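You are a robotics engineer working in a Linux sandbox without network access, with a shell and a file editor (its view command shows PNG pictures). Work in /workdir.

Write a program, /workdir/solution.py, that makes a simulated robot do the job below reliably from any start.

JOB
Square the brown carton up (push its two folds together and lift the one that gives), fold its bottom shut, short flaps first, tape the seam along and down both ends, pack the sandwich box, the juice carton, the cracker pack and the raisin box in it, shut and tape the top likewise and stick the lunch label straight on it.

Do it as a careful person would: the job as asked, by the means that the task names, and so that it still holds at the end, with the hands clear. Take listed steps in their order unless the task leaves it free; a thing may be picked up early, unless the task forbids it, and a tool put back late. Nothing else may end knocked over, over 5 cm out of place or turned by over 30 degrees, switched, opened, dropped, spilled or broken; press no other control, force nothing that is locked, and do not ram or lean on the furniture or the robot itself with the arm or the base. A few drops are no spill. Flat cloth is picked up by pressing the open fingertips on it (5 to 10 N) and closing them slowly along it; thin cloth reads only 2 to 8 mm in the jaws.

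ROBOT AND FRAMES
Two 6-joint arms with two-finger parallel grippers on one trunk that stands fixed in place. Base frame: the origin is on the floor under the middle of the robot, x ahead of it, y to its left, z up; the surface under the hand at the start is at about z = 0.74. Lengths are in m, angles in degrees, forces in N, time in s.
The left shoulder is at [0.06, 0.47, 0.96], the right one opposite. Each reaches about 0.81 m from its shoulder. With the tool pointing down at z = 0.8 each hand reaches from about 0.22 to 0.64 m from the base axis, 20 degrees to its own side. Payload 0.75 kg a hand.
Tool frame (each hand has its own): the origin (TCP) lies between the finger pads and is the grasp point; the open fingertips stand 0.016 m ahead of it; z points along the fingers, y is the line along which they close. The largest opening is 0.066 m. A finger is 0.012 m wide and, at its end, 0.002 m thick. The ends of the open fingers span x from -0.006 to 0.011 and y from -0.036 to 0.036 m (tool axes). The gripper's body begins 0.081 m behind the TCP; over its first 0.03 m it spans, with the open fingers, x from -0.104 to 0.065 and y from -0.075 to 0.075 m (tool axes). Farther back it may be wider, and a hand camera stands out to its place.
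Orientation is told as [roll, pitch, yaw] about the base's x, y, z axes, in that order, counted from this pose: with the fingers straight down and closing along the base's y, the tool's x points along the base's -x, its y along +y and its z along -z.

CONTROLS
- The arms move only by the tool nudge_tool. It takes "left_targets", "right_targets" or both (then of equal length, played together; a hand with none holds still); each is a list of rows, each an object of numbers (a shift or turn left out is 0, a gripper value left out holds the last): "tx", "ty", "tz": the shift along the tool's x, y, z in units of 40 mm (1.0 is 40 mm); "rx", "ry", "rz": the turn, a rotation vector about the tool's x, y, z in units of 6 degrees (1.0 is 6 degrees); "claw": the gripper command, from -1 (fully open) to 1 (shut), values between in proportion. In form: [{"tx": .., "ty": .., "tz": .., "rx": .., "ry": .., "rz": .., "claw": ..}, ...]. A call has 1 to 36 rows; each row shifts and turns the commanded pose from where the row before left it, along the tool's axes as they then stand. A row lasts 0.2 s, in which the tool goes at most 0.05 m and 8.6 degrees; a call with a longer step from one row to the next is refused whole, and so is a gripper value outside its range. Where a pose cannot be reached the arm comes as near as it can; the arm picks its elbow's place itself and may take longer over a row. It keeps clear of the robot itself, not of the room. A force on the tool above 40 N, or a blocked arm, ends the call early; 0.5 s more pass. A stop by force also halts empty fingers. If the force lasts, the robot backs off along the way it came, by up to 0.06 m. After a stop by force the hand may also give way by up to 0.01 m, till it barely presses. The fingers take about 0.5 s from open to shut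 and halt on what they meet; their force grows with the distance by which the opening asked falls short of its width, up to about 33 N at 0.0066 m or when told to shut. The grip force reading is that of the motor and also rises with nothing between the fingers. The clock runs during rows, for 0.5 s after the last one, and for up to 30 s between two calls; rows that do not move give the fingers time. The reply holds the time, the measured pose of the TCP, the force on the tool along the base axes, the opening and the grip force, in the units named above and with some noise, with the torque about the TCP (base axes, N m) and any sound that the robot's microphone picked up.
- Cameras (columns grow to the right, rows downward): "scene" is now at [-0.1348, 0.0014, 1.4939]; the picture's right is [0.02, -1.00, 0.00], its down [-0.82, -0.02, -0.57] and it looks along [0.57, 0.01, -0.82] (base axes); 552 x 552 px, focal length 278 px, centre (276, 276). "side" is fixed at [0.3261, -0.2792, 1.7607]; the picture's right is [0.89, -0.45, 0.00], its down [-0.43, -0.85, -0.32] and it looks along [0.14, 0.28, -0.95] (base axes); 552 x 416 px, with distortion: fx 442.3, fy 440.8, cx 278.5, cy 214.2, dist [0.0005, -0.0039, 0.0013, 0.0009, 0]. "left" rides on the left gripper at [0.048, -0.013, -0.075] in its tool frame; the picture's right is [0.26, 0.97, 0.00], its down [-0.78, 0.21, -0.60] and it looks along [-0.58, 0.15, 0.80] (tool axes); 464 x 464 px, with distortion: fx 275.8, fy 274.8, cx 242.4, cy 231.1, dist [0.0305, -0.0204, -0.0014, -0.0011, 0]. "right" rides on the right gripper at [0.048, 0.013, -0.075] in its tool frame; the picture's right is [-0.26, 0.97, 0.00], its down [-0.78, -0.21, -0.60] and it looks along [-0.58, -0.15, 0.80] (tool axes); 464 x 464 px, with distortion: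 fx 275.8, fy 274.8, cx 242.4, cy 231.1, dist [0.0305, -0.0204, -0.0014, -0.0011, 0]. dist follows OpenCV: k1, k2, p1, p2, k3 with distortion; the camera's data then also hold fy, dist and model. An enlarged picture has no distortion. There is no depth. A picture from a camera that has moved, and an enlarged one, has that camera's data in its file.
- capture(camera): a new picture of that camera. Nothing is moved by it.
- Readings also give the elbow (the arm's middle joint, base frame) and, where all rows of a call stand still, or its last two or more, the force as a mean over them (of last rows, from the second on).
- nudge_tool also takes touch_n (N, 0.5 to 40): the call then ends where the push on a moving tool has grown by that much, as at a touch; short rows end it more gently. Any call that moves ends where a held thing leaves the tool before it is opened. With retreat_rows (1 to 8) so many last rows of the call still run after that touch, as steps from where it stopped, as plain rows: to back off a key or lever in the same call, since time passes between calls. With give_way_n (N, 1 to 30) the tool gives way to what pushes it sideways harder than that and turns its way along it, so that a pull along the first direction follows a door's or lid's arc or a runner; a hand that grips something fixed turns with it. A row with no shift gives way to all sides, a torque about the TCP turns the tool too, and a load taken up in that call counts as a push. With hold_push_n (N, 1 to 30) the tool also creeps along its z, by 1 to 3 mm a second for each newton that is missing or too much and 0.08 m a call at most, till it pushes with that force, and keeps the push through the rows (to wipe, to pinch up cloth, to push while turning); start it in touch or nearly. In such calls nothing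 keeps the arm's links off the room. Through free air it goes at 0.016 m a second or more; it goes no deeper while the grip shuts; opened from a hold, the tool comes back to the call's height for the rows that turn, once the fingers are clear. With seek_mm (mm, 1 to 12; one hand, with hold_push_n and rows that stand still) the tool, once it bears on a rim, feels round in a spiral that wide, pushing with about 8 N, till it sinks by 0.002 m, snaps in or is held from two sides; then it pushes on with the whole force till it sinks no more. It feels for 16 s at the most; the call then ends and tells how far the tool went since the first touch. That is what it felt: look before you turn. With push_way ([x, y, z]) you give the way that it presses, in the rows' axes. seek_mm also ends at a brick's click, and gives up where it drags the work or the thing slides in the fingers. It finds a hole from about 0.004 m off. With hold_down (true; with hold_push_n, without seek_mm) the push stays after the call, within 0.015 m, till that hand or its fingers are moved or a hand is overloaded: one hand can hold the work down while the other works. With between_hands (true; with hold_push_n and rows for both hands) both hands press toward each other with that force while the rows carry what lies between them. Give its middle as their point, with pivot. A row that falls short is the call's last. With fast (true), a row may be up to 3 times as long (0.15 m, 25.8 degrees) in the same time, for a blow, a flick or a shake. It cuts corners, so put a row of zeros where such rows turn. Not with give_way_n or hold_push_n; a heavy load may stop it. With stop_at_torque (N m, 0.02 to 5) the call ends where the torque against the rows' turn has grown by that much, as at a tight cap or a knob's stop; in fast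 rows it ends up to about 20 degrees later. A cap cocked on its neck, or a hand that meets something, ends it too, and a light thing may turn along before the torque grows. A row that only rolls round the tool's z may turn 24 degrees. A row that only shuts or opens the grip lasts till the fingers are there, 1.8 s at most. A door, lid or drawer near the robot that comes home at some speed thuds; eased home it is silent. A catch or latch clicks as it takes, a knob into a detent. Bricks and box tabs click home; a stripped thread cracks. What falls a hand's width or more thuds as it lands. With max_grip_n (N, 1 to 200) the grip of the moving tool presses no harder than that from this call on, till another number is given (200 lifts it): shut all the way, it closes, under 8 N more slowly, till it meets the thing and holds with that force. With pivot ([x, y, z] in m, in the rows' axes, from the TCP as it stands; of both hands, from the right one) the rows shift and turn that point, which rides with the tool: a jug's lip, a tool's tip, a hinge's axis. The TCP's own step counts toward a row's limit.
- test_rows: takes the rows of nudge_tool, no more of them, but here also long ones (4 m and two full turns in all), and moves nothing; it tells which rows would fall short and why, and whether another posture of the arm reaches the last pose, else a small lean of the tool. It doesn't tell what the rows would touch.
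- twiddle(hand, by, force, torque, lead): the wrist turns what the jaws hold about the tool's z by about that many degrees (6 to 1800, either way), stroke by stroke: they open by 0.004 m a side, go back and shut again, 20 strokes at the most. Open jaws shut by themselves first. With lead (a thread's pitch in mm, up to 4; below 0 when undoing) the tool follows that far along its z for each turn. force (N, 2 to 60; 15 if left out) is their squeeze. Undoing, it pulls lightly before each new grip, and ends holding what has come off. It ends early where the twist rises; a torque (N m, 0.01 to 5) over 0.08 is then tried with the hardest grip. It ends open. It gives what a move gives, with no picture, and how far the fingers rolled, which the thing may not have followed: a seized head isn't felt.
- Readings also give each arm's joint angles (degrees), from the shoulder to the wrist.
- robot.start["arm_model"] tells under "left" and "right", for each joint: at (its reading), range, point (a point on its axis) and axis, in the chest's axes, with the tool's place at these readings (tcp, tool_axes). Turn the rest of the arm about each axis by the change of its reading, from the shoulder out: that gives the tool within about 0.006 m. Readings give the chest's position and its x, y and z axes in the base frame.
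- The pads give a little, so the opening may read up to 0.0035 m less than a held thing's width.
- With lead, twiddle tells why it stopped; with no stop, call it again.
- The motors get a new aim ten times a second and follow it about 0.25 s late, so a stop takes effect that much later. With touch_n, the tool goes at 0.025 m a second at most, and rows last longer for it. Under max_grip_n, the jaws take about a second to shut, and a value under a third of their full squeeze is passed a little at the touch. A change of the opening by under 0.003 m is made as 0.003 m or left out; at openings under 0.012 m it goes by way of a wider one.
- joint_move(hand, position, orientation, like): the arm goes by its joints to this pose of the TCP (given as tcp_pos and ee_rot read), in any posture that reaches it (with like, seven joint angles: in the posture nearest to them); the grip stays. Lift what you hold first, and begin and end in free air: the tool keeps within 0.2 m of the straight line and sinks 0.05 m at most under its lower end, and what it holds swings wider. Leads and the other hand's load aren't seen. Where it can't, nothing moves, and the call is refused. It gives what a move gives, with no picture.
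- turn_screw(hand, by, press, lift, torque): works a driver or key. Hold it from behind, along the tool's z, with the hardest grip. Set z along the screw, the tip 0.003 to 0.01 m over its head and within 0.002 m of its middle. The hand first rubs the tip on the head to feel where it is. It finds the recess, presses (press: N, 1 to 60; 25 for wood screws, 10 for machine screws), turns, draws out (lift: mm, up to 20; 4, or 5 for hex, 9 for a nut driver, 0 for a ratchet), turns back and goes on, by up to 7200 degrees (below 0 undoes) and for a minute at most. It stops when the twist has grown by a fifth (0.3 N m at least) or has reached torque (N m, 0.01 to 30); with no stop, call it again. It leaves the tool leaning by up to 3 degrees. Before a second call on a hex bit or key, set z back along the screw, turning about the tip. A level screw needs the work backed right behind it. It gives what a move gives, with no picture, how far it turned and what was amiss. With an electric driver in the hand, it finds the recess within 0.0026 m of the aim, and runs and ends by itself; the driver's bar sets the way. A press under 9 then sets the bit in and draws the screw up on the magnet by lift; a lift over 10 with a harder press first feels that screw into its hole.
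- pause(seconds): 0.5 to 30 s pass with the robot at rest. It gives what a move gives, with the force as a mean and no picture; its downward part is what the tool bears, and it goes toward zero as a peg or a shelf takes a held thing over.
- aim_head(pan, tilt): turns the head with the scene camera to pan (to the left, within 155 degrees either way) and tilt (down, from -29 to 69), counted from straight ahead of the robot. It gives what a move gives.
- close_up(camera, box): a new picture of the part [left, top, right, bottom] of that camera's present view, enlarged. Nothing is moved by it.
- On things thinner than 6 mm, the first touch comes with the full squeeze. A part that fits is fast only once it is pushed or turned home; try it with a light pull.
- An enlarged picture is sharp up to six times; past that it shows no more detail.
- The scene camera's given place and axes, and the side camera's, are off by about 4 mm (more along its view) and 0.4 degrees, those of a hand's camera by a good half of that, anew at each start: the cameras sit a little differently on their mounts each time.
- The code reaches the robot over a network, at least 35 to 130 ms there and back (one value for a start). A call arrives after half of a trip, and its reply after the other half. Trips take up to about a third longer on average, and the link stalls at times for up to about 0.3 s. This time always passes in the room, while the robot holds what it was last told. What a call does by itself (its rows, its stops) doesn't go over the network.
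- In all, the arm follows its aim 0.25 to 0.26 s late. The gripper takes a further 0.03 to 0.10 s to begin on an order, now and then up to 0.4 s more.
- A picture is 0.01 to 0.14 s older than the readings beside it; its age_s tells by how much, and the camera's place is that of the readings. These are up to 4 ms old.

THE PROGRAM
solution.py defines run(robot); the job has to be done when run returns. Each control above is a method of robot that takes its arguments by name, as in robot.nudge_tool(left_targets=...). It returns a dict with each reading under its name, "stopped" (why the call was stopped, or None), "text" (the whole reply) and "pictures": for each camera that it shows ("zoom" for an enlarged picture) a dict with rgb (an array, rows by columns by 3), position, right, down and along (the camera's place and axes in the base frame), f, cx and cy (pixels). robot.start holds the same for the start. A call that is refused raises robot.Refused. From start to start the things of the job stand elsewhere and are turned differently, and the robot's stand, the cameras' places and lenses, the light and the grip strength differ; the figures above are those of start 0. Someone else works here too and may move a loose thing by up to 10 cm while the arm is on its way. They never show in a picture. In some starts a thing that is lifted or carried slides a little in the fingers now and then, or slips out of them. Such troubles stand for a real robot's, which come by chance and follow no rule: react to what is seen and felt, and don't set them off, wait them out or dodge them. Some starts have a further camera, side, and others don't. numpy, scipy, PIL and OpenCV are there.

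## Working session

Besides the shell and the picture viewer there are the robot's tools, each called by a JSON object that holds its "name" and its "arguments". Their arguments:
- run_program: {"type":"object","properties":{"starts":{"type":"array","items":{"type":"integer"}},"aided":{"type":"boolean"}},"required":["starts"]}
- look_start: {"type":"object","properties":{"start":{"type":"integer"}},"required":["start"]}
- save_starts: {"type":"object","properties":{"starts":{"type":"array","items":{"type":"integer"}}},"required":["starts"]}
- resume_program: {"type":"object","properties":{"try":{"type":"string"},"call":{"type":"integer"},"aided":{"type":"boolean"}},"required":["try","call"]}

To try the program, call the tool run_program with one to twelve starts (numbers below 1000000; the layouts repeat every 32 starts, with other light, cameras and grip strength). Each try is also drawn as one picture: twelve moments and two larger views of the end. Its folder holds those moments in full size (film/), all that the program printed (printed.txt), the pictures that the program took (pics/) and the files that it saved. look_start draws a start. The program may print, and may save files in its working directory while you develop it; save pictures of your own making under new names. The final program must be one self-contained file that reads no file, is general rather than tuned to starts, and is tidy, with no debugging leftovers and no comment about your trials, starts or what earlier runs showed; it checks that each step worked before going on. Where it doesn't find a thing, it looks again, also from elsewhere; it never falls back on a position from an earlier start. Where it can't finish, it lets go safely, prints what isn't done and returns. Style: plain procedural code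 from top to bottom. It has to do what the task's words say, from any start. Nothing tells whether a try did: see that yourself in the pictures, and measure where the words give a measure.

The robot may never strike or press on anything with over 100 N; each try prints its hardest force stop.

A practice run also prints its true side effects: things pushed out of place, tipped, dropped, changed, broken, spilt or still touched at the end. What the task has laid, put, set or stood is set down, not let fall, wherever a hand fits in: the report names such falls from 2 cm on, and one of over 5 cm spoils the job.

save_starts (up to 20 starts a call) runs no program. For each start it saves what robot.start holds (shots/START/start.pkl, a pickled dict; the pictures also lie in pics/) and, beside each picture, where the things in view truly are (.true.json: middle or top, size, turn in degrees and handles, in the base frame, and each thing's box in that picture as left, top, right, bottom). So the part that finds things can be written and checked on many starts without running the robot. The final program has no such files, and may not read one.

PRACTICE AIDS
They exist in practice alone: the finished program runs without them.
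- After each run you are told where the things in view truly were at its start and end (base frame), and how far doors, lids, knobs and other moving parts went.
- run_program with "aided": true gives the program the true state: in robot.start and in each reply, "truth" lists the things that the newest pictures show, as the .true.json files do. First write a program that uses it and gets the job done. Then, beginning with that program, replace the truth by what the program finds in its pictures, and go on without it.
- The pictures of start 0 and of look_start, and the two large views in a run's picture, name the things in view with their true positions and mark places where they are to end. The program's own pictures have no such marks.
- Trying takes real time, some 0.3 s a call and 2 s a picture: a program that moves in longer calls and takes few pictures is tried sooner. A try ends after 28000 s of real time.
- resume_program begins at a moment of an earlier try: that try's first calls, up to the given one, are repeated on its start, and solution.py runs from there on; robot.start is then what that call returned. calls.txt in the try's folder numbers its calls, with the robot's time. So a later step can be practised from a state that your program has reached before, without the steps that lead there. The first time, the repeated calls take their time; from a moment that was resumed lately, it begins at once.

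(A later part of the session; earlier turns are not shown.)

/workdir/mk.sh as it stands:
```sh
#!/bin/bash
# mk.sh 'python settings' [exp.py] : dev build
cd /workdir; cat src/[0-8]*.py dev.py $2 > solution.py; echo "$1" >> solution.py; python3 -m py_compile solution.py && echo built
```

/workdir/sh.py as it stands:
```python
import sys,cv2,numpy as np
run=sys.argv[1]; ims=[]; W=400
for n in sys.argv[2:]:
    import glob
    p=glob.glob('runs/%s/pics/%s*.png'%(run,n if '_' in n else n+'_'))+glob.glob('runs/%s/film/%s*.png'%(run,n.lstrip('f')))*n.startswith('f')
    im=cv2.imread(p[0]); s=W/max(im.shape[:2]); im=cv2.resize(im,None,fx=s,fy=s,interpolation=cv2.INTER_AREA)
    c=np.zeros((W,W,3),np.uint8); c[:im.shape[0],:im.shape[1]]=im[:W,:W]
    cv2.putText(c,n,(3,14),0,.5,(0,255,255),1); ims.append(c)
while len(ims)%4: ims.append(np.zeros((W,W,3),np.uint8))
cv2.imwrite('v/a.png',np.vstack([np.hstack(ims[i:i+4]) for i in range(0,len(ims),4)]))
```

View /workdir/v/a.png

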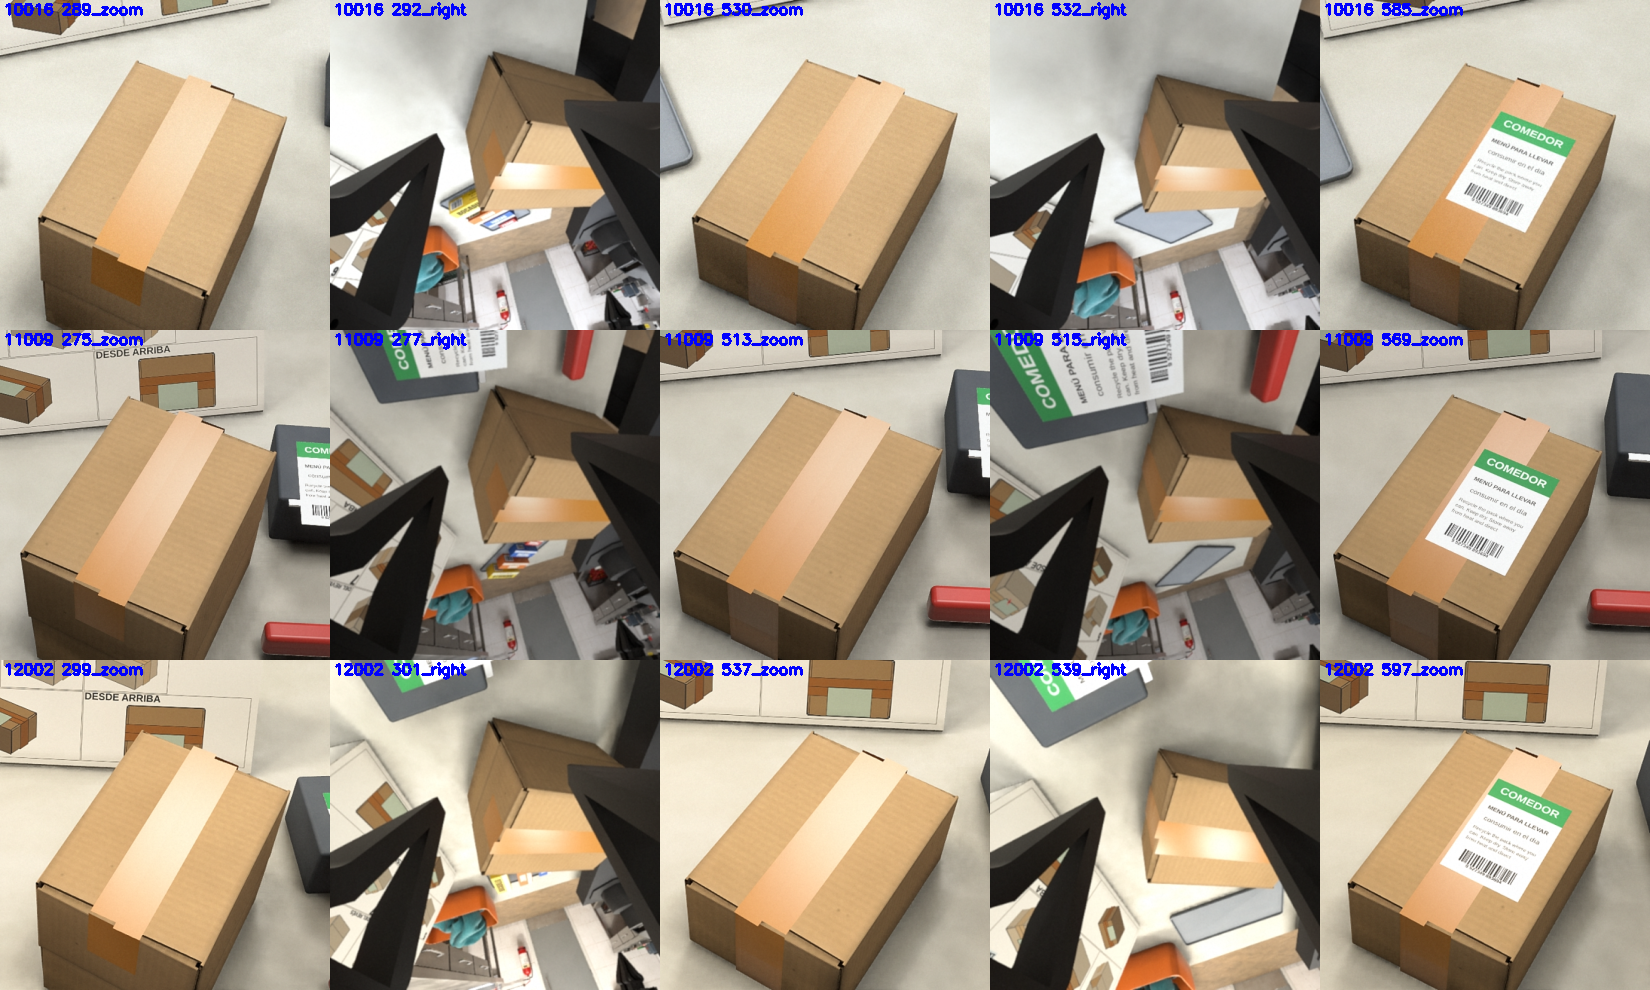

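View /workdir/v/b.png

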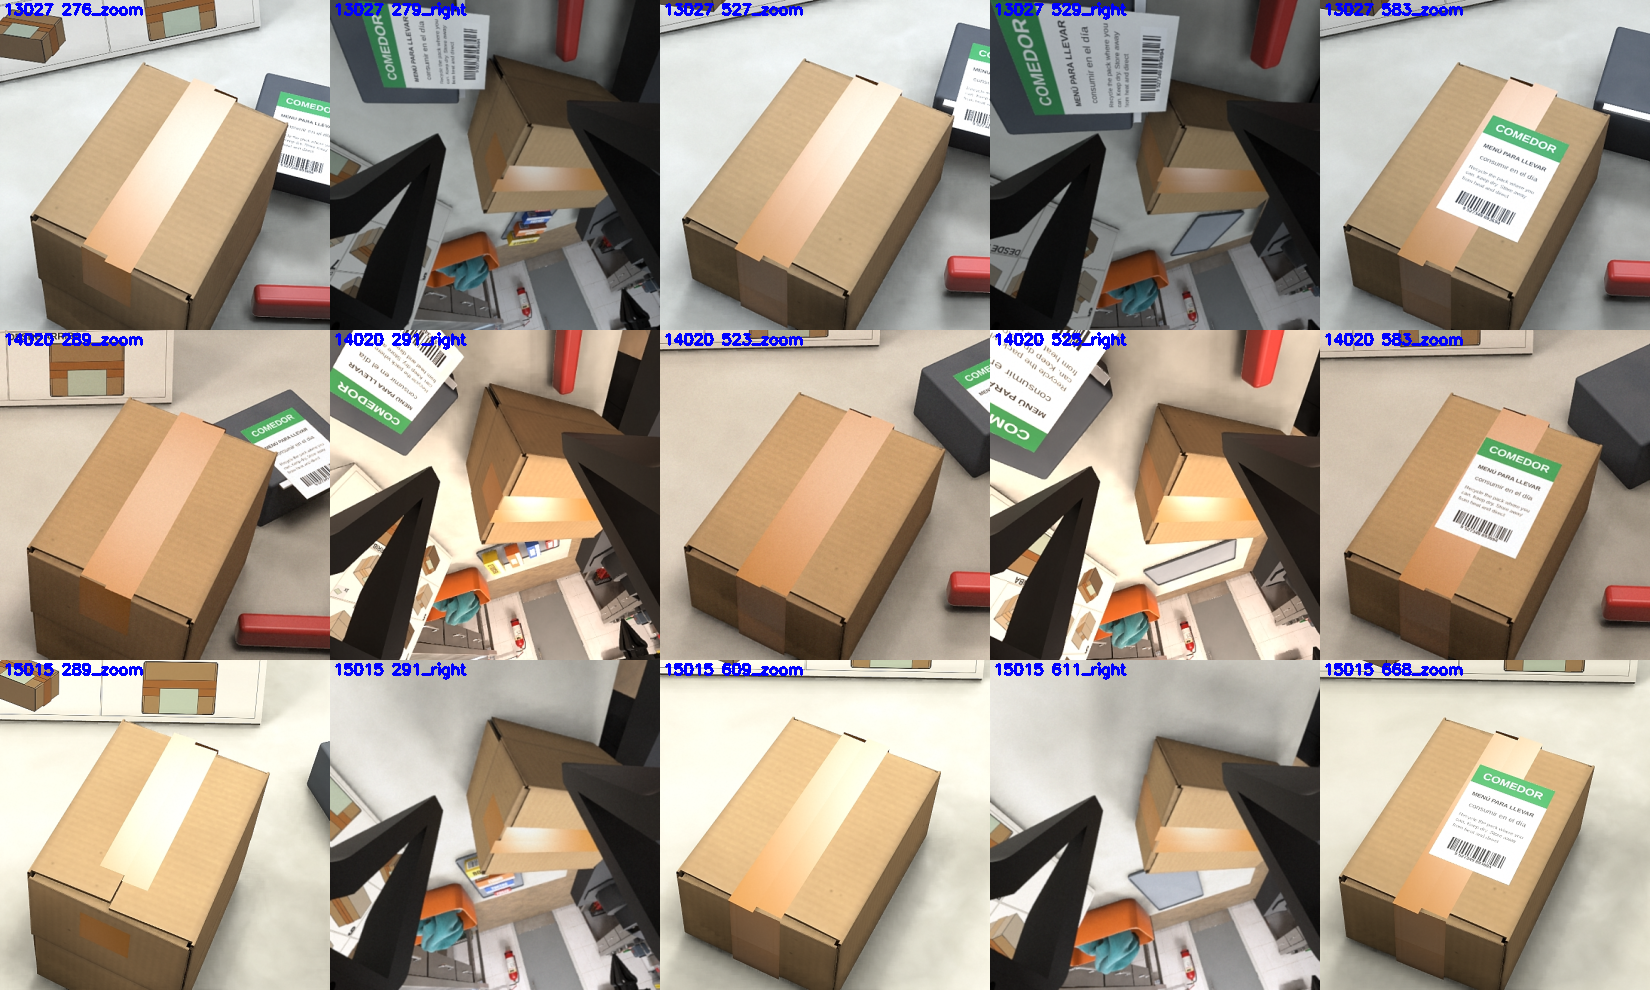

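```bash
cd /workdir && python3 sh.py 123_start15015 289_zoom 367_zoom 369_right 609_zoom
```

```text
(no output)
```

View /workdir/v/a.png

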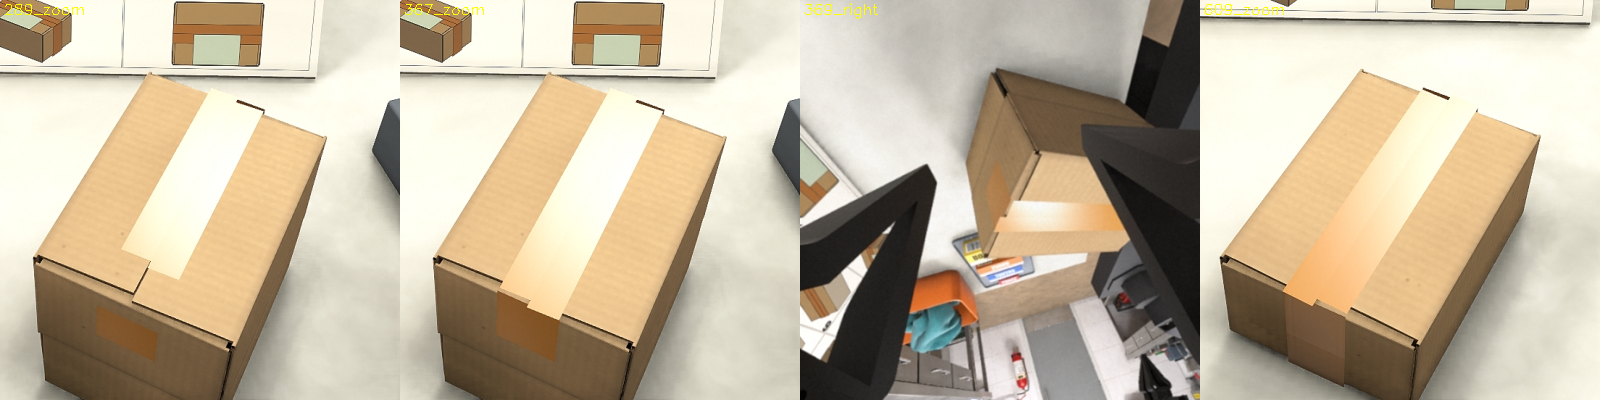

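{"name": "run_program", "arguments": {"starts": [16008,17001,18027,19021,20014,21007]}}

```text
start 16008: the program ran to its end; ended at 1054 s after 563 calls; force stops 0; side effects: none; picture: runs/124_start16008/film.png
truly, at the start (base frame, m): brown carton middle [0.461, 0.026, 0.742], turned -108.0 degrees; sandwich box middle [0.569, 0.283, 0.764], turned -89.0 degrees; brown carton inside top [0.419, 0.039, 0.818], turned -108.0 degrees; juice carton middle [0.491, 0.281, 0.763], turned -89.0 degrees; cracker pack middle [0.418, 0.279, 0.758], turned -89.0 degrees; raisin box middle [0.348, 0.277, 0.755], turned -89.0 degrees; lunch label middle [0.522, -0.372, 0.815], turned -72.0 degrees; brown carton back bottom flap middle [0.331, -0.09, 0.751], turned to 0.0 degrees (shut 90.0, open 0.0); brown carton back wall middle [0.416, -0.117, 0.751], turned to 178.0 degrees (shut 90.0, open 0.0); brown carton front bottom flap middle [0.377, 0.053, 0.742], turned to 0.0 degrees (shut 90.0, open 0.0); lunch tray middle [0.461, 0.28, 0.745], turned -89.0 degrees; brown carton left bottom flap middle [0.39, 0.08, 0.748], turned to 0.0 degrees (shut 90.0, open 0.0); brown carton left wall middle [0.471, 0.054, 0.748], turned to 2.0 degrees (shut 90.0, open 0.0); brown carton back top flap middle [0.501, -0.144, 0.751], turned to 0.0 degrees (shut 90.0, open 0.0); brown carton front top flap middle [0.546, -0.001, 0.742], turned to 0.0 degrees (shut 90.0, open 0.0); brown carton left top flap middle [0.552, 0.029, 0.748], turned to 0.0 degrees (shut 90.0, open 0.0)
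truly, at the end (base frame, m): brown carton middle [0.405, 0.014, 0.792], turned -28.0 degrees; sandwich box middle [0.315, -0.021, 0.767], turned 63.0 degrees; brown carton inside top [0.369, -0.054, 0.748], turned -28.0 degrees; juice carton middle [0.431, -0.075, 0.766], turned -119.0 degrees; cracker pack middle [0.377, -0.045, 0.757], turned 61.0 degrees; raisin box middle [0.387, -0.026, 0.782], turned 62.0 degrees; lunch label middle [0.362, -0.073, 0.845], turned -116.0 degrees; red tape gun middle [0.357, -0.402, 0.769], turned -81.0 degrees; brown carton back wall middle [0.338, -0.124, 0.792], turned to 92.0 degrees (shut 90.0, open 0.0); brown carton back top flap middle [0.355, -0.09, 0.843], turned to 90.2 degrees (shut 90.0, open 0.0); lunch tray middle [0.461, 0.28, 0.745], turned -89.0 degrees
truly, parts that move: brown carton back bottom flap turns from 90 (shut) to 0 (open) degrees: 0 at the start, 0 to 90.4 on the way, 90 at the end; brown carton back wall turns from 90 (shut) to 0 (open) degrees: 178 at the start, 45 to 178 on the way, 92 at the end; brown carton front bottom flap turns from 90 (shut) to 0 (open) degrees: 0 at the start, -1.6 to 90.3 on the way, 90 at the end; brown carton left bottom flap turns from 90 (shut) to 0 (open) degrees: 0 at the start, 0 to 136.4 on the way, 89.7 at the end; brown carton left wall turns from 90 (shut) to 0 (open) degrees: 2 at the start, 2 to 135 on the way, 88 at the end; brown carton back top flap turns from 90 (shut) to 0 (open) degrees: 0 at the start, -2.2 to 90.3 on the way, 90.2 at the end; brown carton front top flap turns from 90 (shut) to 0 (open) degrees: 0 at the start, 0 to 90.3 on the way, 90.2 at the end; brown carton left top flap turns from 90 (shut) to 0 (open) degrees: 0 at the start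, 0 to 123.1 on the way, 89.9 at the end
Starting the step anew, since a finger has slipped off its fold.
The carton is packed, taped and labelled.

start 17001: the program ran to its end; ended at 1001 s after 532 calls; force stops 0; side effects: none; picture: runs/124_start17001/film.png
truly, at the start (base frame, m): brown carton middle [0.429, -0.022, 0.742], turned -103.0 degrees; sandwich box middle [0.486, 0.204, 0.764], turned 170.0 degrees; brown carton inside top [0.386, -0.012, 0.819], turned -103.0 degrees; juice carton middle [0.499, 0.281, 0.763], turned 170.0 degrees; cracker pack middle [0.511, 0.353, 0.758], turned 170.0 degrees; raisin box middle [0.523, 0.422, 0.755], turned 170.0 degrees; lunch label middle [0.54, -0.328, 0.815], turned -90.0 degrees; brown carton back bottom flap middle [0.308, -0.147, 0.751], turned to 0.0 degrees (shut 90.0, open 0.0); brown carton front bottom flap middle [0.343, -0.002, 0.742], turned to 0.0 degrees (shut 90.0, open 0.0); brown carton back wall middle [0.395, -0.168, 0.751], turned to 178.0 degrees (shut 90.0, open 0.0); brown carton left bottom flap middle [0.353, 0.027, 0.749], turned to 0.0 degrees (shut 90.0, open 0.0); lunch tray middle [0.504, 0.311, 0.745], turned 170.0 degrees; brown carton left wall middle [0.436, 0.007, 0.749], turned to 2.0 degrees (shut 90.0, open 0.0); brown carton back top flap middle [0.481, -0.188, 0.751], turned to 0.0 degrees (shut 90.0, open 0.0); brown carton front top flap middle [0.516, -0.043, 0.742], turned to 0.0 degrees (shut 90.0, open 0.0); brown carton left top flap middle [0.519, -0.012, 0.749], turned to 0.0 degrees (shut 90.0, open 0.0)
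truly, at the end (base frame, m): brown carton middle [0.388, -0.009, 0.792], turned -32.0 degrees; sandwich box middle [0.299, -0.034, 0.767], turned 59.0 degrees; juice carton middle [0.395, -0.114, 0.766], turned -121.0 degrees; cracker pack middle [0.356, -0.063, 0.757], turned -122.0 degrees; raisin box middle [0.369, -0.045, 0.782], turned -121.0 degrees; lunch label middle [0.339, -0.091, 0.845], turned -121.0 degrees; red tape gun middle [0.39, -0.404, 0.769], turned -87.0 degrees; brown carton back wall middle [0.312, -0.143, 0.792], turned to 92.3 degrees (shut 90.0, open 0.0); brown carton back top flap middle [0.332, -0.11, 0.843], turned to 90.1 degrees (shut 90.0, open 0.0); brown carton right top flap middle [0.408, -0.114, 0.839], turned to 89.9 degrees (shut 90.0, open 0.0); lunch tray middle [0.504, 0.311, 0.745], turned 170.0 degrees
truly, parts that move: brown carton back bottom flap turns from 90 (shut) to 0 (open) degrees: 0 at the start, 0 to 90.3 on the way, 90 at the end; brown carton front bottom flap turns from 90 (shut) to 0 (open) degrees: 0 at the start, -1.3 to 90.3 on the way, 90 at the end; brown carton back wall turns from 90 (shut) to 0 (open) degrees: 178 at the start, 45 to 178 on the way, 92.3 at the end; brown carton left bottom flap turns from 90 (shut) to 0 (open) degrees: 0 at the start, 0 to 132.2 on the way, 89.7 at the end; brown carton left wall turns from 90 (shut) to 0 (open) degrees: 2 at the start, 2 to 135 on the way, 87.7 at the end; brown carton back top flap turns from 90 (shut) to 0 (open) degrees: 0 at the start, -1.4 to 90.3 on the way, 90.1 at the end; brown carton front top flap turns from 90 (shut) to 0 (open) degrees: 0 at the start, 0 to 90.4 on the way, 90.2 at the end; brown carton left top flap turns from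 90 (shut) to 0 (open) degrees: 0 at the start, 0 to 123 on the way, 89.9 at the end
Starting the step anew, since the cracker pack has been moved.
The carton is packed, taped and labelled.

start 18027: the program ran to its end; ended at 1397 s after 774 calls; force stops 1, the hardest at 40 N; side effects: cane basket was pushed out of place; picture: runs/124_start18027/film.png
truly, at the start (base frame, m): sandwich box middle [0.465, 0.264, 0.764], turned -91.0 degrees; brown carton inside top [0.283, 0.04, 0.818], turned -114.0 degrees; juice carton middle [0.387, 0.266, 0.763], turned -91.0 degrees; cracker pack middle [0.314, 0.267, 0.758], turned -91.0 degrees; raisin box middle [0.244, 0.268, 0.755], turned -91.0 degrees; lunch label middle [0.43, -0.331, 0.815], turned -66.0 degrees; brown carton back top flap middle [0.343, -0.151, 0.751], turned to 0.0 degrees (shut 90.0, open 0.0); brown carton back wall middle [0.262, -0.115, 0.751], turned to 178.0 degrees (shut 90.0, open 0.0); brown carton front top flap middle [0.405, -0.015, 0.742], turned to 0.0 degrees (shut 90.0, open 0.0); brown carton left top flap middle [0.414, 0.014, 0.748], turned to 0.0 degrees (shut 90.0, open 0.0); brown carton left wall middle [0.336, 0.049, 0.748], turned to 2.0 degrees (shut 90.0, open 0.0); brown carton back bottom flap middle [0.181, -0.078, 0.751], turned to 0.0 degrees (shut 90.0, open 0.0); brown carton front bottom flap middle [0.243, 0.059, 0.742], turned to 0.0 degrees (shut 90.0, open 0.0); brown carton left bottom flap middle [0.259, 0.084, 0.748], turned to 0.0 degrees (shut 90.0, open 0.0); lunch tray middle [0.357, 0.266, 0.745], turned -91.0 degrees; leaflet middle [0.654, -0.081, 0.873], turned -88.0 degrees
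truly, at the end (base frame, m): brown carton middle [0.387, 0.002, 0.792], turned -31.0 degrees; sandwich box middle [0.296, -0.026, 0.767], turned -121.0 degrees; brown carton inside top [0.348, -0.064, 0.748], turned -31.0 degrees; juice carton middle [0.409, -0.088, 0.766], turned -119.0 degrees; cracker pack middle [0.359, -0.054, 0.757], turned -120.0 degrees; raisin box middle [0.368, -0.039, 0.782], turned 60.0 degrees; lunch label middle [0.346, -0.082, 0.845], turned -120.0 degrees; red tape gun middle [0.283, -0.415, 0.769], turned -95.0 degrees; lunch tray middle [0.357, 0.266, 0.745], turned -91.0 degrees; label feeder middle [0.454, -0.32, 0.777], turned -66.0 degrees; brown carton back wall middle [0.315, -0.133, 0.792], turned to 92.5 degrees (shut 90.0, open 0.0); brown carton back top flap middle [0.334, -0.1, 0.843], turned to 90.1 degrees (shut 90.0, open 0.0); brown carton right top flap middle [0.41, -0.102, 0.839], turned to 89.9 degrees (shut 90.0, open 0.0)
truly, parts that move: brown carton back top flap turns from 90 (shut) to 0 (open) degrees: 0 at the start, -1.4 to 90.3 on the way, 90.1 at the end; brown carton back wall turns from 90 (shut) to 0 (open) degrees: 178 at the start, 45 to 178 on the way, 92.5 at the end; brown carton front top flap turns from 90 (shut) to 0 (open) degrees: 0 at the start, -0.2 to 90.4 on the way, 90.2 at the end; brown carton left top flap turns from 90 (shut) to 0 (open) degrees: 0 at the start, 0 to 124.4 on the way, 89.9 at the end; brown carton left wall turns from 90 (shut) to 0 (open) degrees: 2 at the start, 2 to 135 on the way, 87.5 at the end; brown carton back bottom flap turns from 90 (shut) to 0 (open) degrees: 0 at the start, 0 to 90.4 on the way, 90 at the end; brown carton front bottom flap turns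 from 90 (shut) to 0 (open) degrees: 0 at the start, -2 to 90.3 on the way, 90 at the end; brown carton left bottom flap turns from 90 (shut) to 0 (open) degrees: 0 at the start, 0 to 132.5 on the way, 89.7 at the end
Starting the step anew, since the tape gun does not hang as it should.
Starting the step anew, since a move was cut short (stopped in row 10 (right hand): the held thing left the tool).
Starting the step anew, since the tape gun is not to be seen.
Starting the step anew, since the tape gun is not to be seen.
Starting the step anew, since the tape gun is not to be seen.
Starting the step anew, since the fingers have missed the tape gun's roll.
Starting the step anew, since the fingers have missed the tape gun's roll.
Starting the step anew, since the tape gun has been moved.
Starting the step anew, since the tape gun has been moved.
Starting the step anew, since a move was cut short (stopped in row 3 (left hand): the held thing left the tool).
The carton is packed, taped and labelled.

start 19021: the program ran to its end; ended at 960 s after 517 calls; force stops 0; side effects: none; picture: runs/124_start19021/film.png
truly, at the start (base frame, m): brown carton middle [0.434, 0.088, 0.742], turned -79.0 degrees; sandwich box middle [0.519, 0.501, 0.764], turned 3.0 degrees; brown carton inside top [0.391, 0.079, 0.818], turned -79.0 degrees; juice carton middle [0.524, 0.423, 0.763], turned 3.0 degrees; cracker pack middle [0.527, 0.35, 0.758], turned 3.0 degrees; raisin box middle [0.531, 0.28, 0.755], turned 3.0 degrees; lunch label middle [0.506, -0.289, 0.815], turned -84.0 degrees; brown carton back bottom flap middle [0.375, -0.076, 0.751], turned to 0.0 degrees (shut 90.0, open 0.0); brown carton front bottom flap middle [0.347, 0.071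, 0.742], turned to 0.0 degrees (shut 90.0, open 0.0); brown carton left bottom flap middle [0.345, 0.102, 0.748], turned to 0.0 degrees (shut 90.0, open 0.0); brown carton back wall middle [0.462, -0.06, 0.751], turned to 178.0 degrees (shut 90.0, open 0.0); brown carton left wall middle [0.429, 0.117, 0.748], turned to 2.0 degrees (shut 90.0, open 0.0); brown carton back top flap middle [0.549, -0.043, 0.751], turned to 0.0 degrees (shut 90.0, open 0.0); brown carton front top flap middle [0.522, 0.104, 0.742], turned to 0.0 degrees (shut 90.0, open 0.0); brown carton left top flap middle [0.512, 0.133, 0.748], turned to 0.0 degrees (shut 90.0, open 0.0); lunch tray middle [0.525, 0.393, 0.745], turned 3.0 degrees
truly, at the end (base frame, m): brown carton middle [0.385, 0.009, 0.792], turned -26.0 degrees; sandwich box middle [0.295, -0.031, 0.767], turned 63.0 degrees; brown carton inside top [0.352, -0.06, 0.748], turned -26.0 degrees; juice carton middle [0.407, -0.086, 0.766], turned 65.0 degrees; cracker pack middle [0.356, -0.055, 0.757], turned 63.0 degrees; raisin box middle [0.37, -0.032, 0.782], turned 64.0 degrees; lunch label middle [0.356, -0.085, 0.845], turned -115.0 degrees; red tape gun middle [0.356, -0.367, 0.769], turned -86.0 degrees; brown carton back wall middle [0.324, -0.132, 0.792], turned to 92.6 degrees (shut 90.0, open 0.0); brown carton back top flap middle [0.341, -0.098, 0.843], turned to 90.2 degrees (shut 90.0, open 0.0)
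truly, parts that move: brown carton back bottom flap turns from 90 (shut) to 0 (open) degrees: 0 at the start, 0 to 90.4 on the way, 90 at the end; brown carton front bottom flap turns from 90 (shut) to 0 (open) degrees: 0 at the start, -2.6 to 90.3 on the way, 90 at the end; brown carton left bottom flap turns from 90 (shut) to 0 (open) degrees: 0 at the start, 0 to 133.2 on the way, 89.7 at the end; brown carton back wall turns from 90 (shut) to 0 (open) degrees: 178 at the start, 45 to 178 on the way, 92.6 at the end; brown carton left wall turns from 90 (shut) to 0 (open) degrees: 2 at the start, 2 to 135 on the way, 87.4 at the end; brown carton back top flap turns from 90 (shut) to 0 (open) degrees: 0 at the start, -4.1 to 90.3 on the way, 90.2 at the end; brown carton front top flap turns from 90 (shut) to 0 (open) degrees: 0 at the start, 0 to 90.3 on the way, 90.2 at the end; brown carton left top flap turns from 90 (shut) to 0 (open) degrees: 0 at the start, 0 to 122.2 on the way, 89.9 at the end
The carton is packed, taped and labelled.

start 20014: the program ran to its end; ended at 1101 s after 559 calls; force stops 0; side effects: none; picture: runs/124_start20014/film.png
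truly, at the start (base frame, m): sandwich box middle [0.42, 0.177, 0.764], turned -167.0 degrees; brown carton inside top [0.345, -0.022, 0.818], turned -112.0 degrees; juice carton middle [0.402, 0.253, 0.763], turned -167.0 degrees; cracker pack middle [0.385, 0.324, 0.758], turned -167.0 degrees; raisin box middle [0.369, 0.392, 0.755], turned -167.0 degrees; lunch label middle [0.409, -0.391, 0.815], turned -68.0 degrees; brown carton back wall middle [0.33, -0.178, 0.751], turned to 178.0 degrees (shut 90.0, open 0.0); brown carton back bottom flap middle [0.248, -0.145, 0.751], turned to 0.0 degrees (shut 90.0, open 0.0); brown carton back top flap middle [0.412, -0.211, 0.751], turned to 0.0 degrees (shut 90.0, open 0.0); lunch tray middle [0.395, 0.282, 0.745], turned -167.0 degrees; brown carton left wall middle [0.397, -0.011, 0.748], turned to 2.0 degrees (shut 90.0, open 0.0); brown carton front bottom flap middle [0.304, -0.006, 0.742], turned to 0.0 degrees (shut 90.0, open 0.0); brown carton left bottom flap middle [0.318, 0.021, 0.748], turned to 0.0 degrees (shut 90.0, open 0.0); brown carton front top flap middle [0.468, -0.072, 0.742], turned to 0.0 degrees (shut 90.0, open 0.0); brown carton left top flap middle [0.476, -0.043, 0.748], turned to 0.0 degrees (shut 90.0, open 0.0); teal t-shirt middle [0.658, 0.359, 0.788], its own corners (two of the hem, then the upper outer ends) [[0.666, 0.265, 0.748], [0.639, 0.369, 0.746], [0.787, 0.278, 0.756], [0.598, 0.29, 0.745]], the middle of its top edge [0.69, 0.469, 0.749], 12% lying open
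truly, at the end (base frame, m): brown carton middle [0.372, -0.008, 0.792], turned -29.0 degrees; sandwich box middle [0.284, -0.034, 0.767], turned -121.0 degrees; brown carton inside top [0.335, -0.075, 0.748], turned -29.0 degrees; juice carton middle [0.393, -0.095, 0.766], turned -121.0 degrees; cracker pack middle [0.344, -0.059, 0.757], turned -120.0 degrees; raisin box middle [0.353, -0.045, 0.782], turned -121.0 degrees; lunch label middle [0.328, -0.094, 0.845], turned -119.0 degrees; red tape gun middle [0.28, -0.458, 0.769], turned -96.0 degrees; label feeder middle [0.433, -0.381, 0.777], turned -68.0 degrees; lunch tray middle [0.395, 0.282, 0.745], turned -167.0 degrees; brown carton back wall middle [0.301, -0.144, 0.792], turned to 91.8 degrees (shut 90.0, open 0.0); brown carton back top flap middle [0.32, -0.111, 0.843], turned to 90.2 degrees (shut 90.0, open 0.0); brown carton right top flap middle [0.396, -0.11, 0.839], turned to 89.9 degrees (shut 90.0, open 0.0)
truly, parts that move: brown carton back wall turns from 90 (shut) to 0 (open) degrees: 178 at the start, 45 to 178 on the way, 91.8 at the end; brown carton back bottom flap turns from 90 (shut) to 0 (open) degrees: 0 at the start, 0 to 90.3 on the way, 90 at the end; brown carton back top flap turns from 90 (shut) to 0 (open) degrees: 0 at the start, -1.6 to 90.3 on the way, 90.2 at the end; brown carton left wall turns from 90 (shut) to 0 (open) degrees: 2 at the start, 2 to 135 on the way, 88.2 at the end; brown carton front bottom flap turns from 90 (shut) to 0 (open) degrees: 0 at the start, -1.4 to 90.3 on the way, 90 at the end; brown carton left bottom flap turns from 90 (shut) to 0 (open) degrees: 0 at the start, 0 to 133.5 on the way, 89.7 at the end; brown carton front top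 flap turns from 90 (shut) to 0 (open) degrees: 0 at the start, 0 to 90.3 on the way, 90.2 at the end; brown carton left top flap turns from 90 (shut) to 0 (open) degrees: 0 at the start, 0 to 122.3 on the way, 89.9 at the end
Starting the step anew, since the cracker pack has been moved.
Starting the step anew, since a move was cut short (out of reach).
The carton is packed, taped and labelled.

start 21007: the program ran to its end; ended at 1083 s after 571 calls; force stops 0; side effects: none; picture: runs/124_start21007/film.png
truly, at the start (base frame, m): brown carton middle [0.499, 0.062, 0.742], turned -95.0 degrees; sandwich box middle [0.615, 0.325, 0.764], turned -90.0 degrees; brown carton inside top [0.455, 0.066, 0.819], turned -95.0 degrees; juice carton middle [0.537, 0.325, 0.763], turned -90.0 degrees; cracker pack middle [0.464, 0.325, 0.758], turned -90.0 degrees; raisin box middle [0.394, 0.324, 0.755], turned -90.0 degrees; lunch label middle [0.565, -0.333, 0.815], turned -77.0 degrees; brown carton back bottom flap middle [0.397, -0.079, 0.751], turned to 0.0 degrees (shut 90.0, open 0.0); brown carton front bottom flap middle [0.411, 0.07, 0.742], turned to 0.0 degrees (shut 90.0, open 0.0); lunch tray middle [0.507, 0.325, 0.745], turned -90.0 degrees; brown carton left bottom flap middle [0.417, 0.1, 0.749], turned to 0.0 degrees (shut 90.0, open 0.0); brown carton back wall middle [0.485, -0.088, 0.751], turned to 178.0 degrees (shut 90.0, open 0.0); brown carton left wall middle [0.502, 0.092, 0.749], turned to 2.0 degrees (shut 90.0, open 0.0); brown carton back top flap middle [0.574, -0.096, 0.751], turned to 0.0 degrees (shut 90.0, open 0.0); red tape gun middle [0.408, -0.331, 0.769], turned -92.0 degrees; brown carton left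 top flap middle [0.586, 0.084, 0.749], turned to 0.0 degrees (shut 90.0, open 0.0)
truly, at the end (base frame, m): brown carton middle [0.4, 0.021, 0.792], turned -32.0 degrees; sandwich box middle [0.31, -0.002, 0.767], turned 56.0 degrees; brown carton inside top [0.359, -0.045, 0.748], turned -32.0 degrees; juice carton middle [0.415, -0.074, 0.766], turned 58.0 degrees; cracker pack middle [0.366, -0.035, 0.757], turned 57.0 degrees; raisin box middle [0.377, -0.02, 0.782], turned -122.0 degrees; lunch label middle [0.352, -0.068, 0.845], turned -121.0 degrees; red tape gun middle [0.395, -0.341, 0.769], turned -72.0 degrees; brown carton back wall middle [0.321, -0.112, 0.792], turned to 91.3 degrees (shut 90.0, open 0.0); brown carton back top flap middle [0.341, -0.079, 0.843], turned to 90.3 degrees (shut 90.0, open 0.0)
truly, parts that move: brown carton back bottom flap turns from 90 (shut) to 0 (open) degrees: 0 at the start, 0 to 90.4 on the way, 90 at the end; brown carton front bottom flap turns from 90 (shut) to 0 (open) degrees: 0 at the start, -1.7 to 90.3 on the way, 90 at the end; brown carton left bottom flap turns from 90 (shut) to 0 (open) degrees: 0 at the start, 0 to 132.4 on the way, 89.7 at the end; brown carton back wall turns from 90 (shut) to 0 (open) degrees: 178 at the start, 45 to 178 on the way, 91.3 at the end; brown carton left wall turns from 90 (shut) to 0 (open) degrees: 2 at the start, 2 to 135 on the way, 88.7 at the end; brown carton back top flap turns from 90 (shut) to 0 (open) degrees: 0 at the start, -3.1 to 90.3 on the way, 90.3 at the end; brown carton left top flap turns from 90 (shut) to 0 (open) degrees: 0 at the start, 0 to 124.7 on the way, 89.9 at the end; brown carton front top flap turns from 90 (shut) to 0 (open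) degrees: 0 at the start, -0.1 to 90.4 on the way, 90.2 at the end
Starting the step anew, since a move was cut short (stopped in row 3 (left hand): the held thing left the tool).
The carton is packed, taped and labelled.
```

```bash
cd /workdir && ls runs/124_start18027/pics | sort -n | grep png | awk -F_ '$1>200 && $1<520' | sed 's/.png//' | tr '\n' ' '; grep -n "" runs/124_start18027/calls.txt | sed -n 195,330p | cut -c1-110 | head -140
```

```text
210_zoom 211_zoom 212_zoom 213_zoom 216_right 224_zoom 225_zoom 229_right 236_zoom 242_right 247_zoom 261_zoom 264_right 273_zoom 274_zoom 276_zoom 278_right 280_right 282_right 284_right 286_right 288_right 298_zoom 301_right 311_zoom 312_zoom 313_zoom 315_right 317_right 319_right 321_right 323_right 326_right 335_zoom 338_right 348_zoom 349_zoom 350_zoom 352_right 354_right 356_right 358_right 360_right 362_right 372_zoom 375_right 387_zoom 391_right 403_zoom 406_right 416_zoom 417_zoom 418_zoom 421_right 430_zoom 431_zoom 432_zoom 433_zoom 436_right 446_zoom 447_zoom 448_zoom 449_zoom 452_right 459_zoom 461_zoom 464_zoom 466_right 499_right 507_zoom 508_zoom 510_right 512_zoom 195:195 398.6 s nudge_tool
196:196 399.8 s nudge_tool
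197:197 402.4 s nudge_tool
198:198 407.1 s nudge_tool
199:199 408.3 s nudge_tool
200:200 410.5 s nudge_tool
201:201 410.6 s close_up
202:202 411.4 s joint_move
203:203 412.8 s nudge_tool
204:204 414.6 s nudge_tool
205:205 415.3 s joint_move
206:206 417.1 s nudge_tool
207:207 417.1 s capture
208:208 419.7 s nudge_tool
209:209 422.0 s nudge_tool
210:210 425.4 s nudge_tool
211:211 425.4 s close_up
212:212 427.0 s joint_move
213:213 428.2 s nudge_tool
214:214 429.0 s joint_move
215:215 432.0 s nudge_tool
216:216 432.8 s joint_move
217:217 434.1 s nudge_tool
218:218 435.9 s nudge_tool
219:219 436.7 s joint_move
220:220 438.4 s nudge_tool
221:221 440.2 s nudge_tool
222:222 441.4 s nudge_tool
223:223 442.4 s nudge_tool
224:224 442.4 s close_up
225:225 445.2 s nudge_tool
226:226 446.1 s nudge_tool
227:227 446.2 s capture
228:228 447.8 s nudge_tool
229:229 449.5 s nudge_tool
230:230 451.7 s nudge_tool
231:231 455.1 s nudge_tool
232:232 457.3 s nudge_tool
233:233 460.4 s nudge_tool
234:234 461.9 s nudge_tool
235:235 465.1 s nudge_tool
236:236 465.2 s close_up
237:237 465.8 s close_up
238:238 466.0 s close_up
239:239 467.6 s nudge_tool
240:240 467.6 s capture
241:241 470.8 s nudge_tool
242:242 470.9 s capture
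243:243 476.4 s nudge_tool
244:244 476.4 s capture
245:245 479.4 s nudge_tool
246:246 479.5 s capture
247:247 482.5 s nudge_tool
248:248 482.5 s capture
249:249 487.6 s nudge_tool
250:250 487.6 s capture
251:251 488.6 s joint_move
252:252 489.9 s nudge_tool
253:253 491.7 s nudge_tool
254:254 492.5 s joint_move
255:255 493.6 s nudge_tool
256:256 495.4 s nudge_tool
257:257 496.6 s nudge_tool
258:258 499.2 s nudge_tool
259:259 499.3 s close_up
260:260 502.6 s nudge_tool
261:261 503.6 s nudge_tool
262:262 503.6 s capture
263:263 504.9 s nudge_tool
264:264 506.7 s nudge_tool
265:265 508.9 s nudge_tool
266:266 513.2 s nudge_tool
267:267 514.8 s nudge_tool
268:268 518.0 s nudge_tool
269:269 519.3 s nudge_tool
270:270 522.8 s nudge_tool
271:271 522.9 s close_up
272:272 523.6 s close_up
273:273 523.8 s close_up
274:274 525.3 s nudge_tool
275:275 525.4 s capture
276:276 528.6 s nudge_tool
277:277 528.6 s capture
278:278 534.2 s nudge_tool
279:279 534.3 s capture
280:280 537.3 s nudge_tool
281:281 537.3 s capture
282:282 540.3 s nudge_tool
283:283 540.4 s capture
284:284 545.5 s nudge_tool
285:285 545.5 s capture
286:286 546.5 s joint_move
287:287 547.8 s nudge_tool
288:288 549.6 s nudge_tool
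289:289 550.4 s joint_move
290:290 551.5 s nudge_tool
291:291 553.3 s nudge_tool
292:292 554.5 s nudge_tool
293:293 557.1 s nudge_tool
294:294 557.2 s close_up
295:295 560.2 s nudge_tool
296:296 561.1 s nudge_tool
297:297 561.2 s capture
298:298 563.0 s nudge_tool
299:299 564.7 s nudge_tool
300:300 566.9 s nudge_tool
301:301 569.0 s nudge_tool
302:302 571.2 s nudge_tool
303:303 574.4 s nudge_tool
304:304 575.8 s nudge_tool
305:305 579.2 s nudge_tool
306:306 579.3 s close_up
307:307 579.9 s close_up
308:308 580.1 s close_up
309:309 581.7 s nudge_tool
310:310 581.8 s capture
311:311 585.0 s nudge_tool
312:312 585.0 s capture
313:313 590.5 s nudge_tool
314:314 590.5 s capture
315:315 593.5 s nudge_tool
316:316 593.6 s capture
317:317 596.6 s nudge_tool
318:318 596.6 s capture
319:319 601.7 s nudge_tool
320:320 601.8 s capture
321:321 602.7 s joint_move
322:322 604.3 s nudge_tool
323:323 606.1 s nudge_tool
324:324 606.9 s joint_move
325:325 608.0 s nudge_tool
326:326 609.8 s nudge_tool
327:327 611.0 s nudge_tool
328:328 613.6 s nudge_tool
329:329 613.6 s close_up
330:330 617.8 s nudge_tool
```

```bash
cd /workdir && python3 sh.py 124_start18027 225_zoom 229_right 236_zoom 242_right 247_zoom 261_zoom 264_right 273_zoom 298_zoom 301_right 335_zoom 372_zoom 387_zoom 403_zoom 416_zoom 430_zoom
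```

```text
(no output)
```

View /workdir/v/a.png

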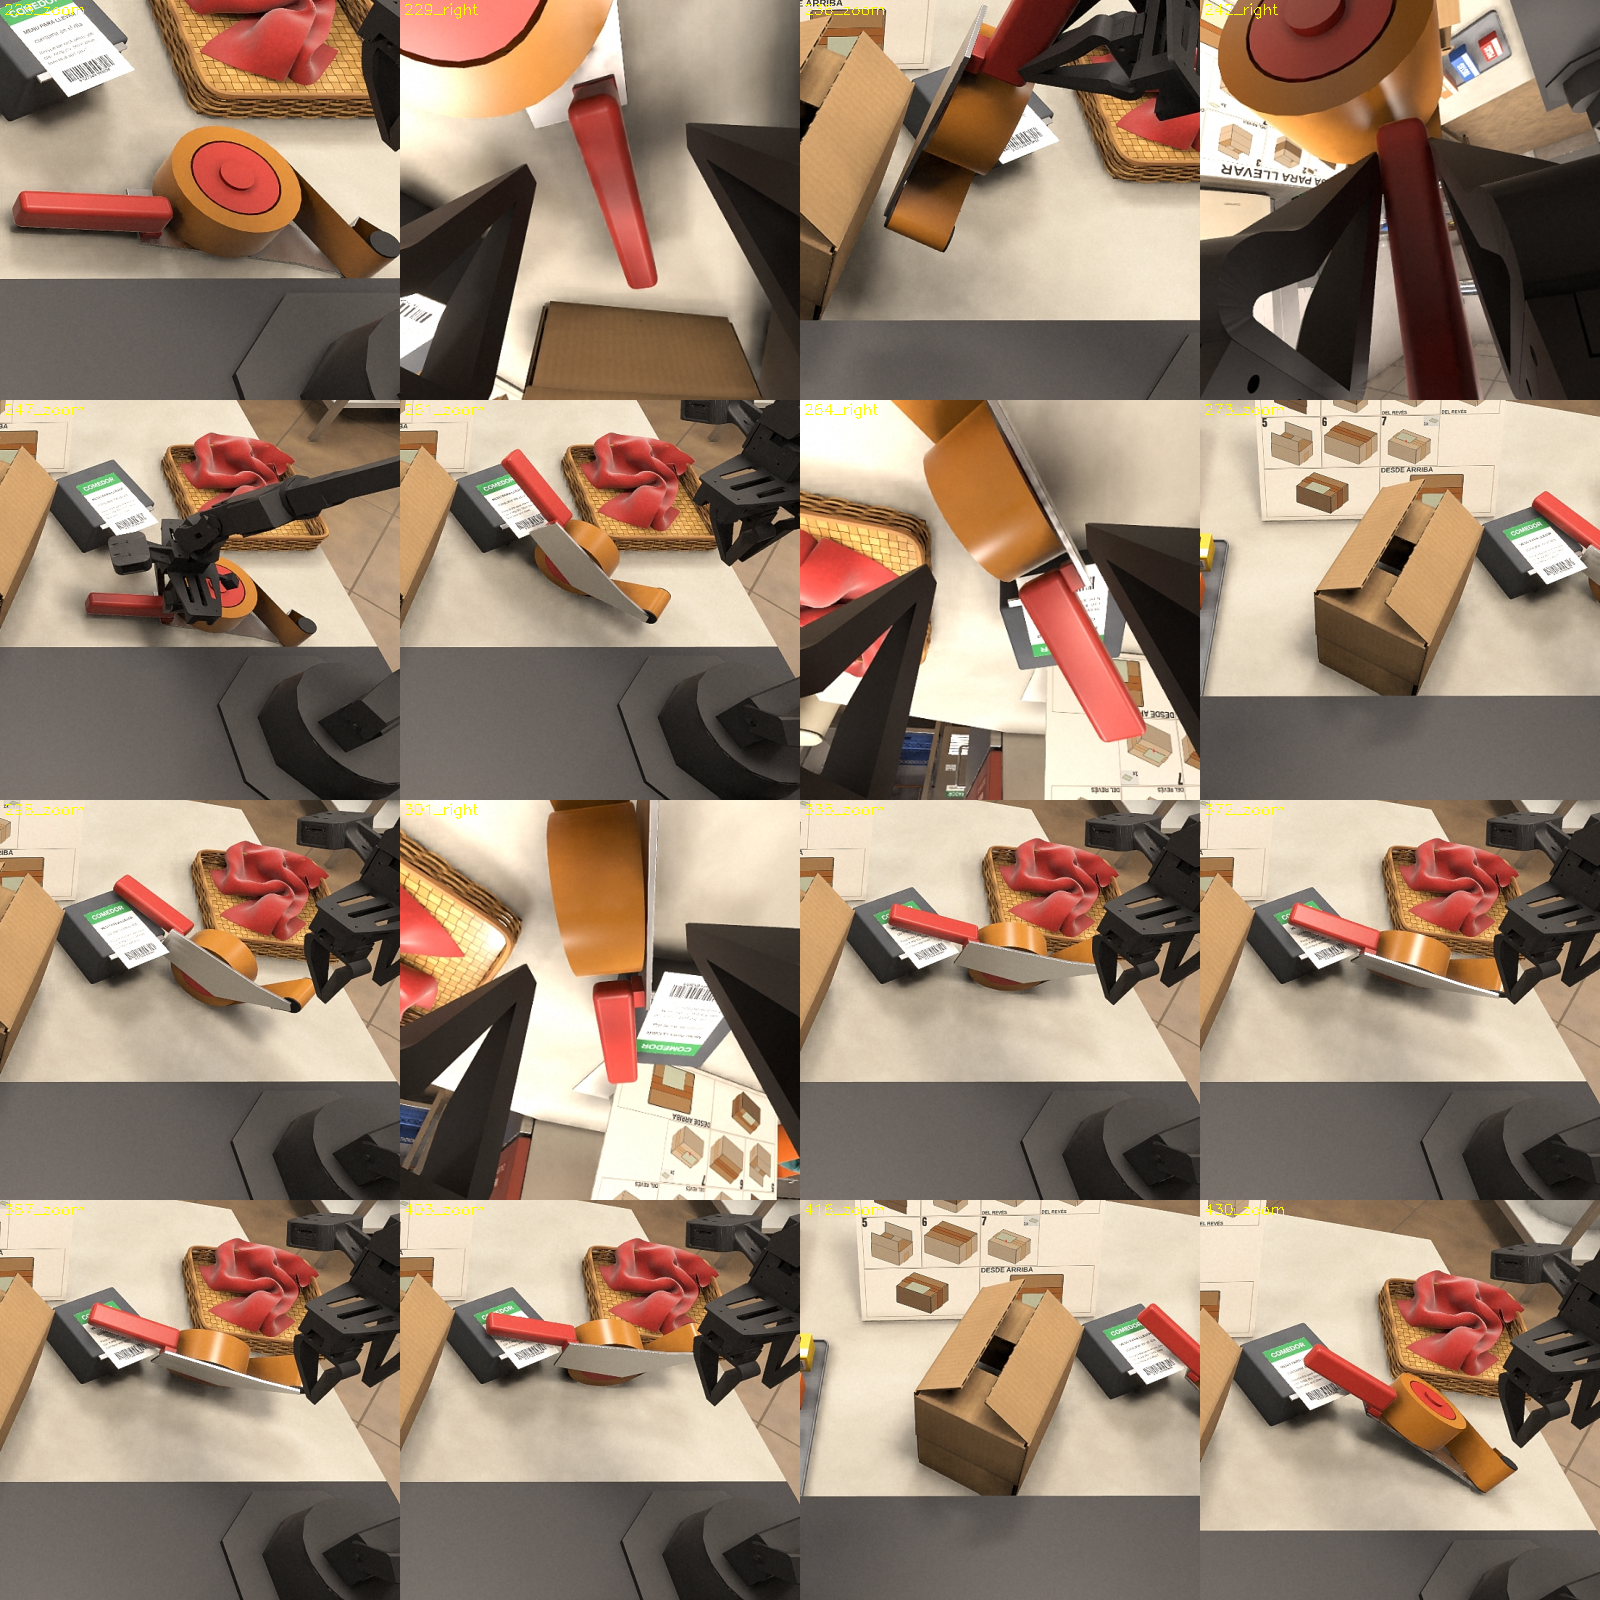

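```bash
cd /workdir && ./mk.sh "WATCH=();UNTIL=1"
```

```text
built
```

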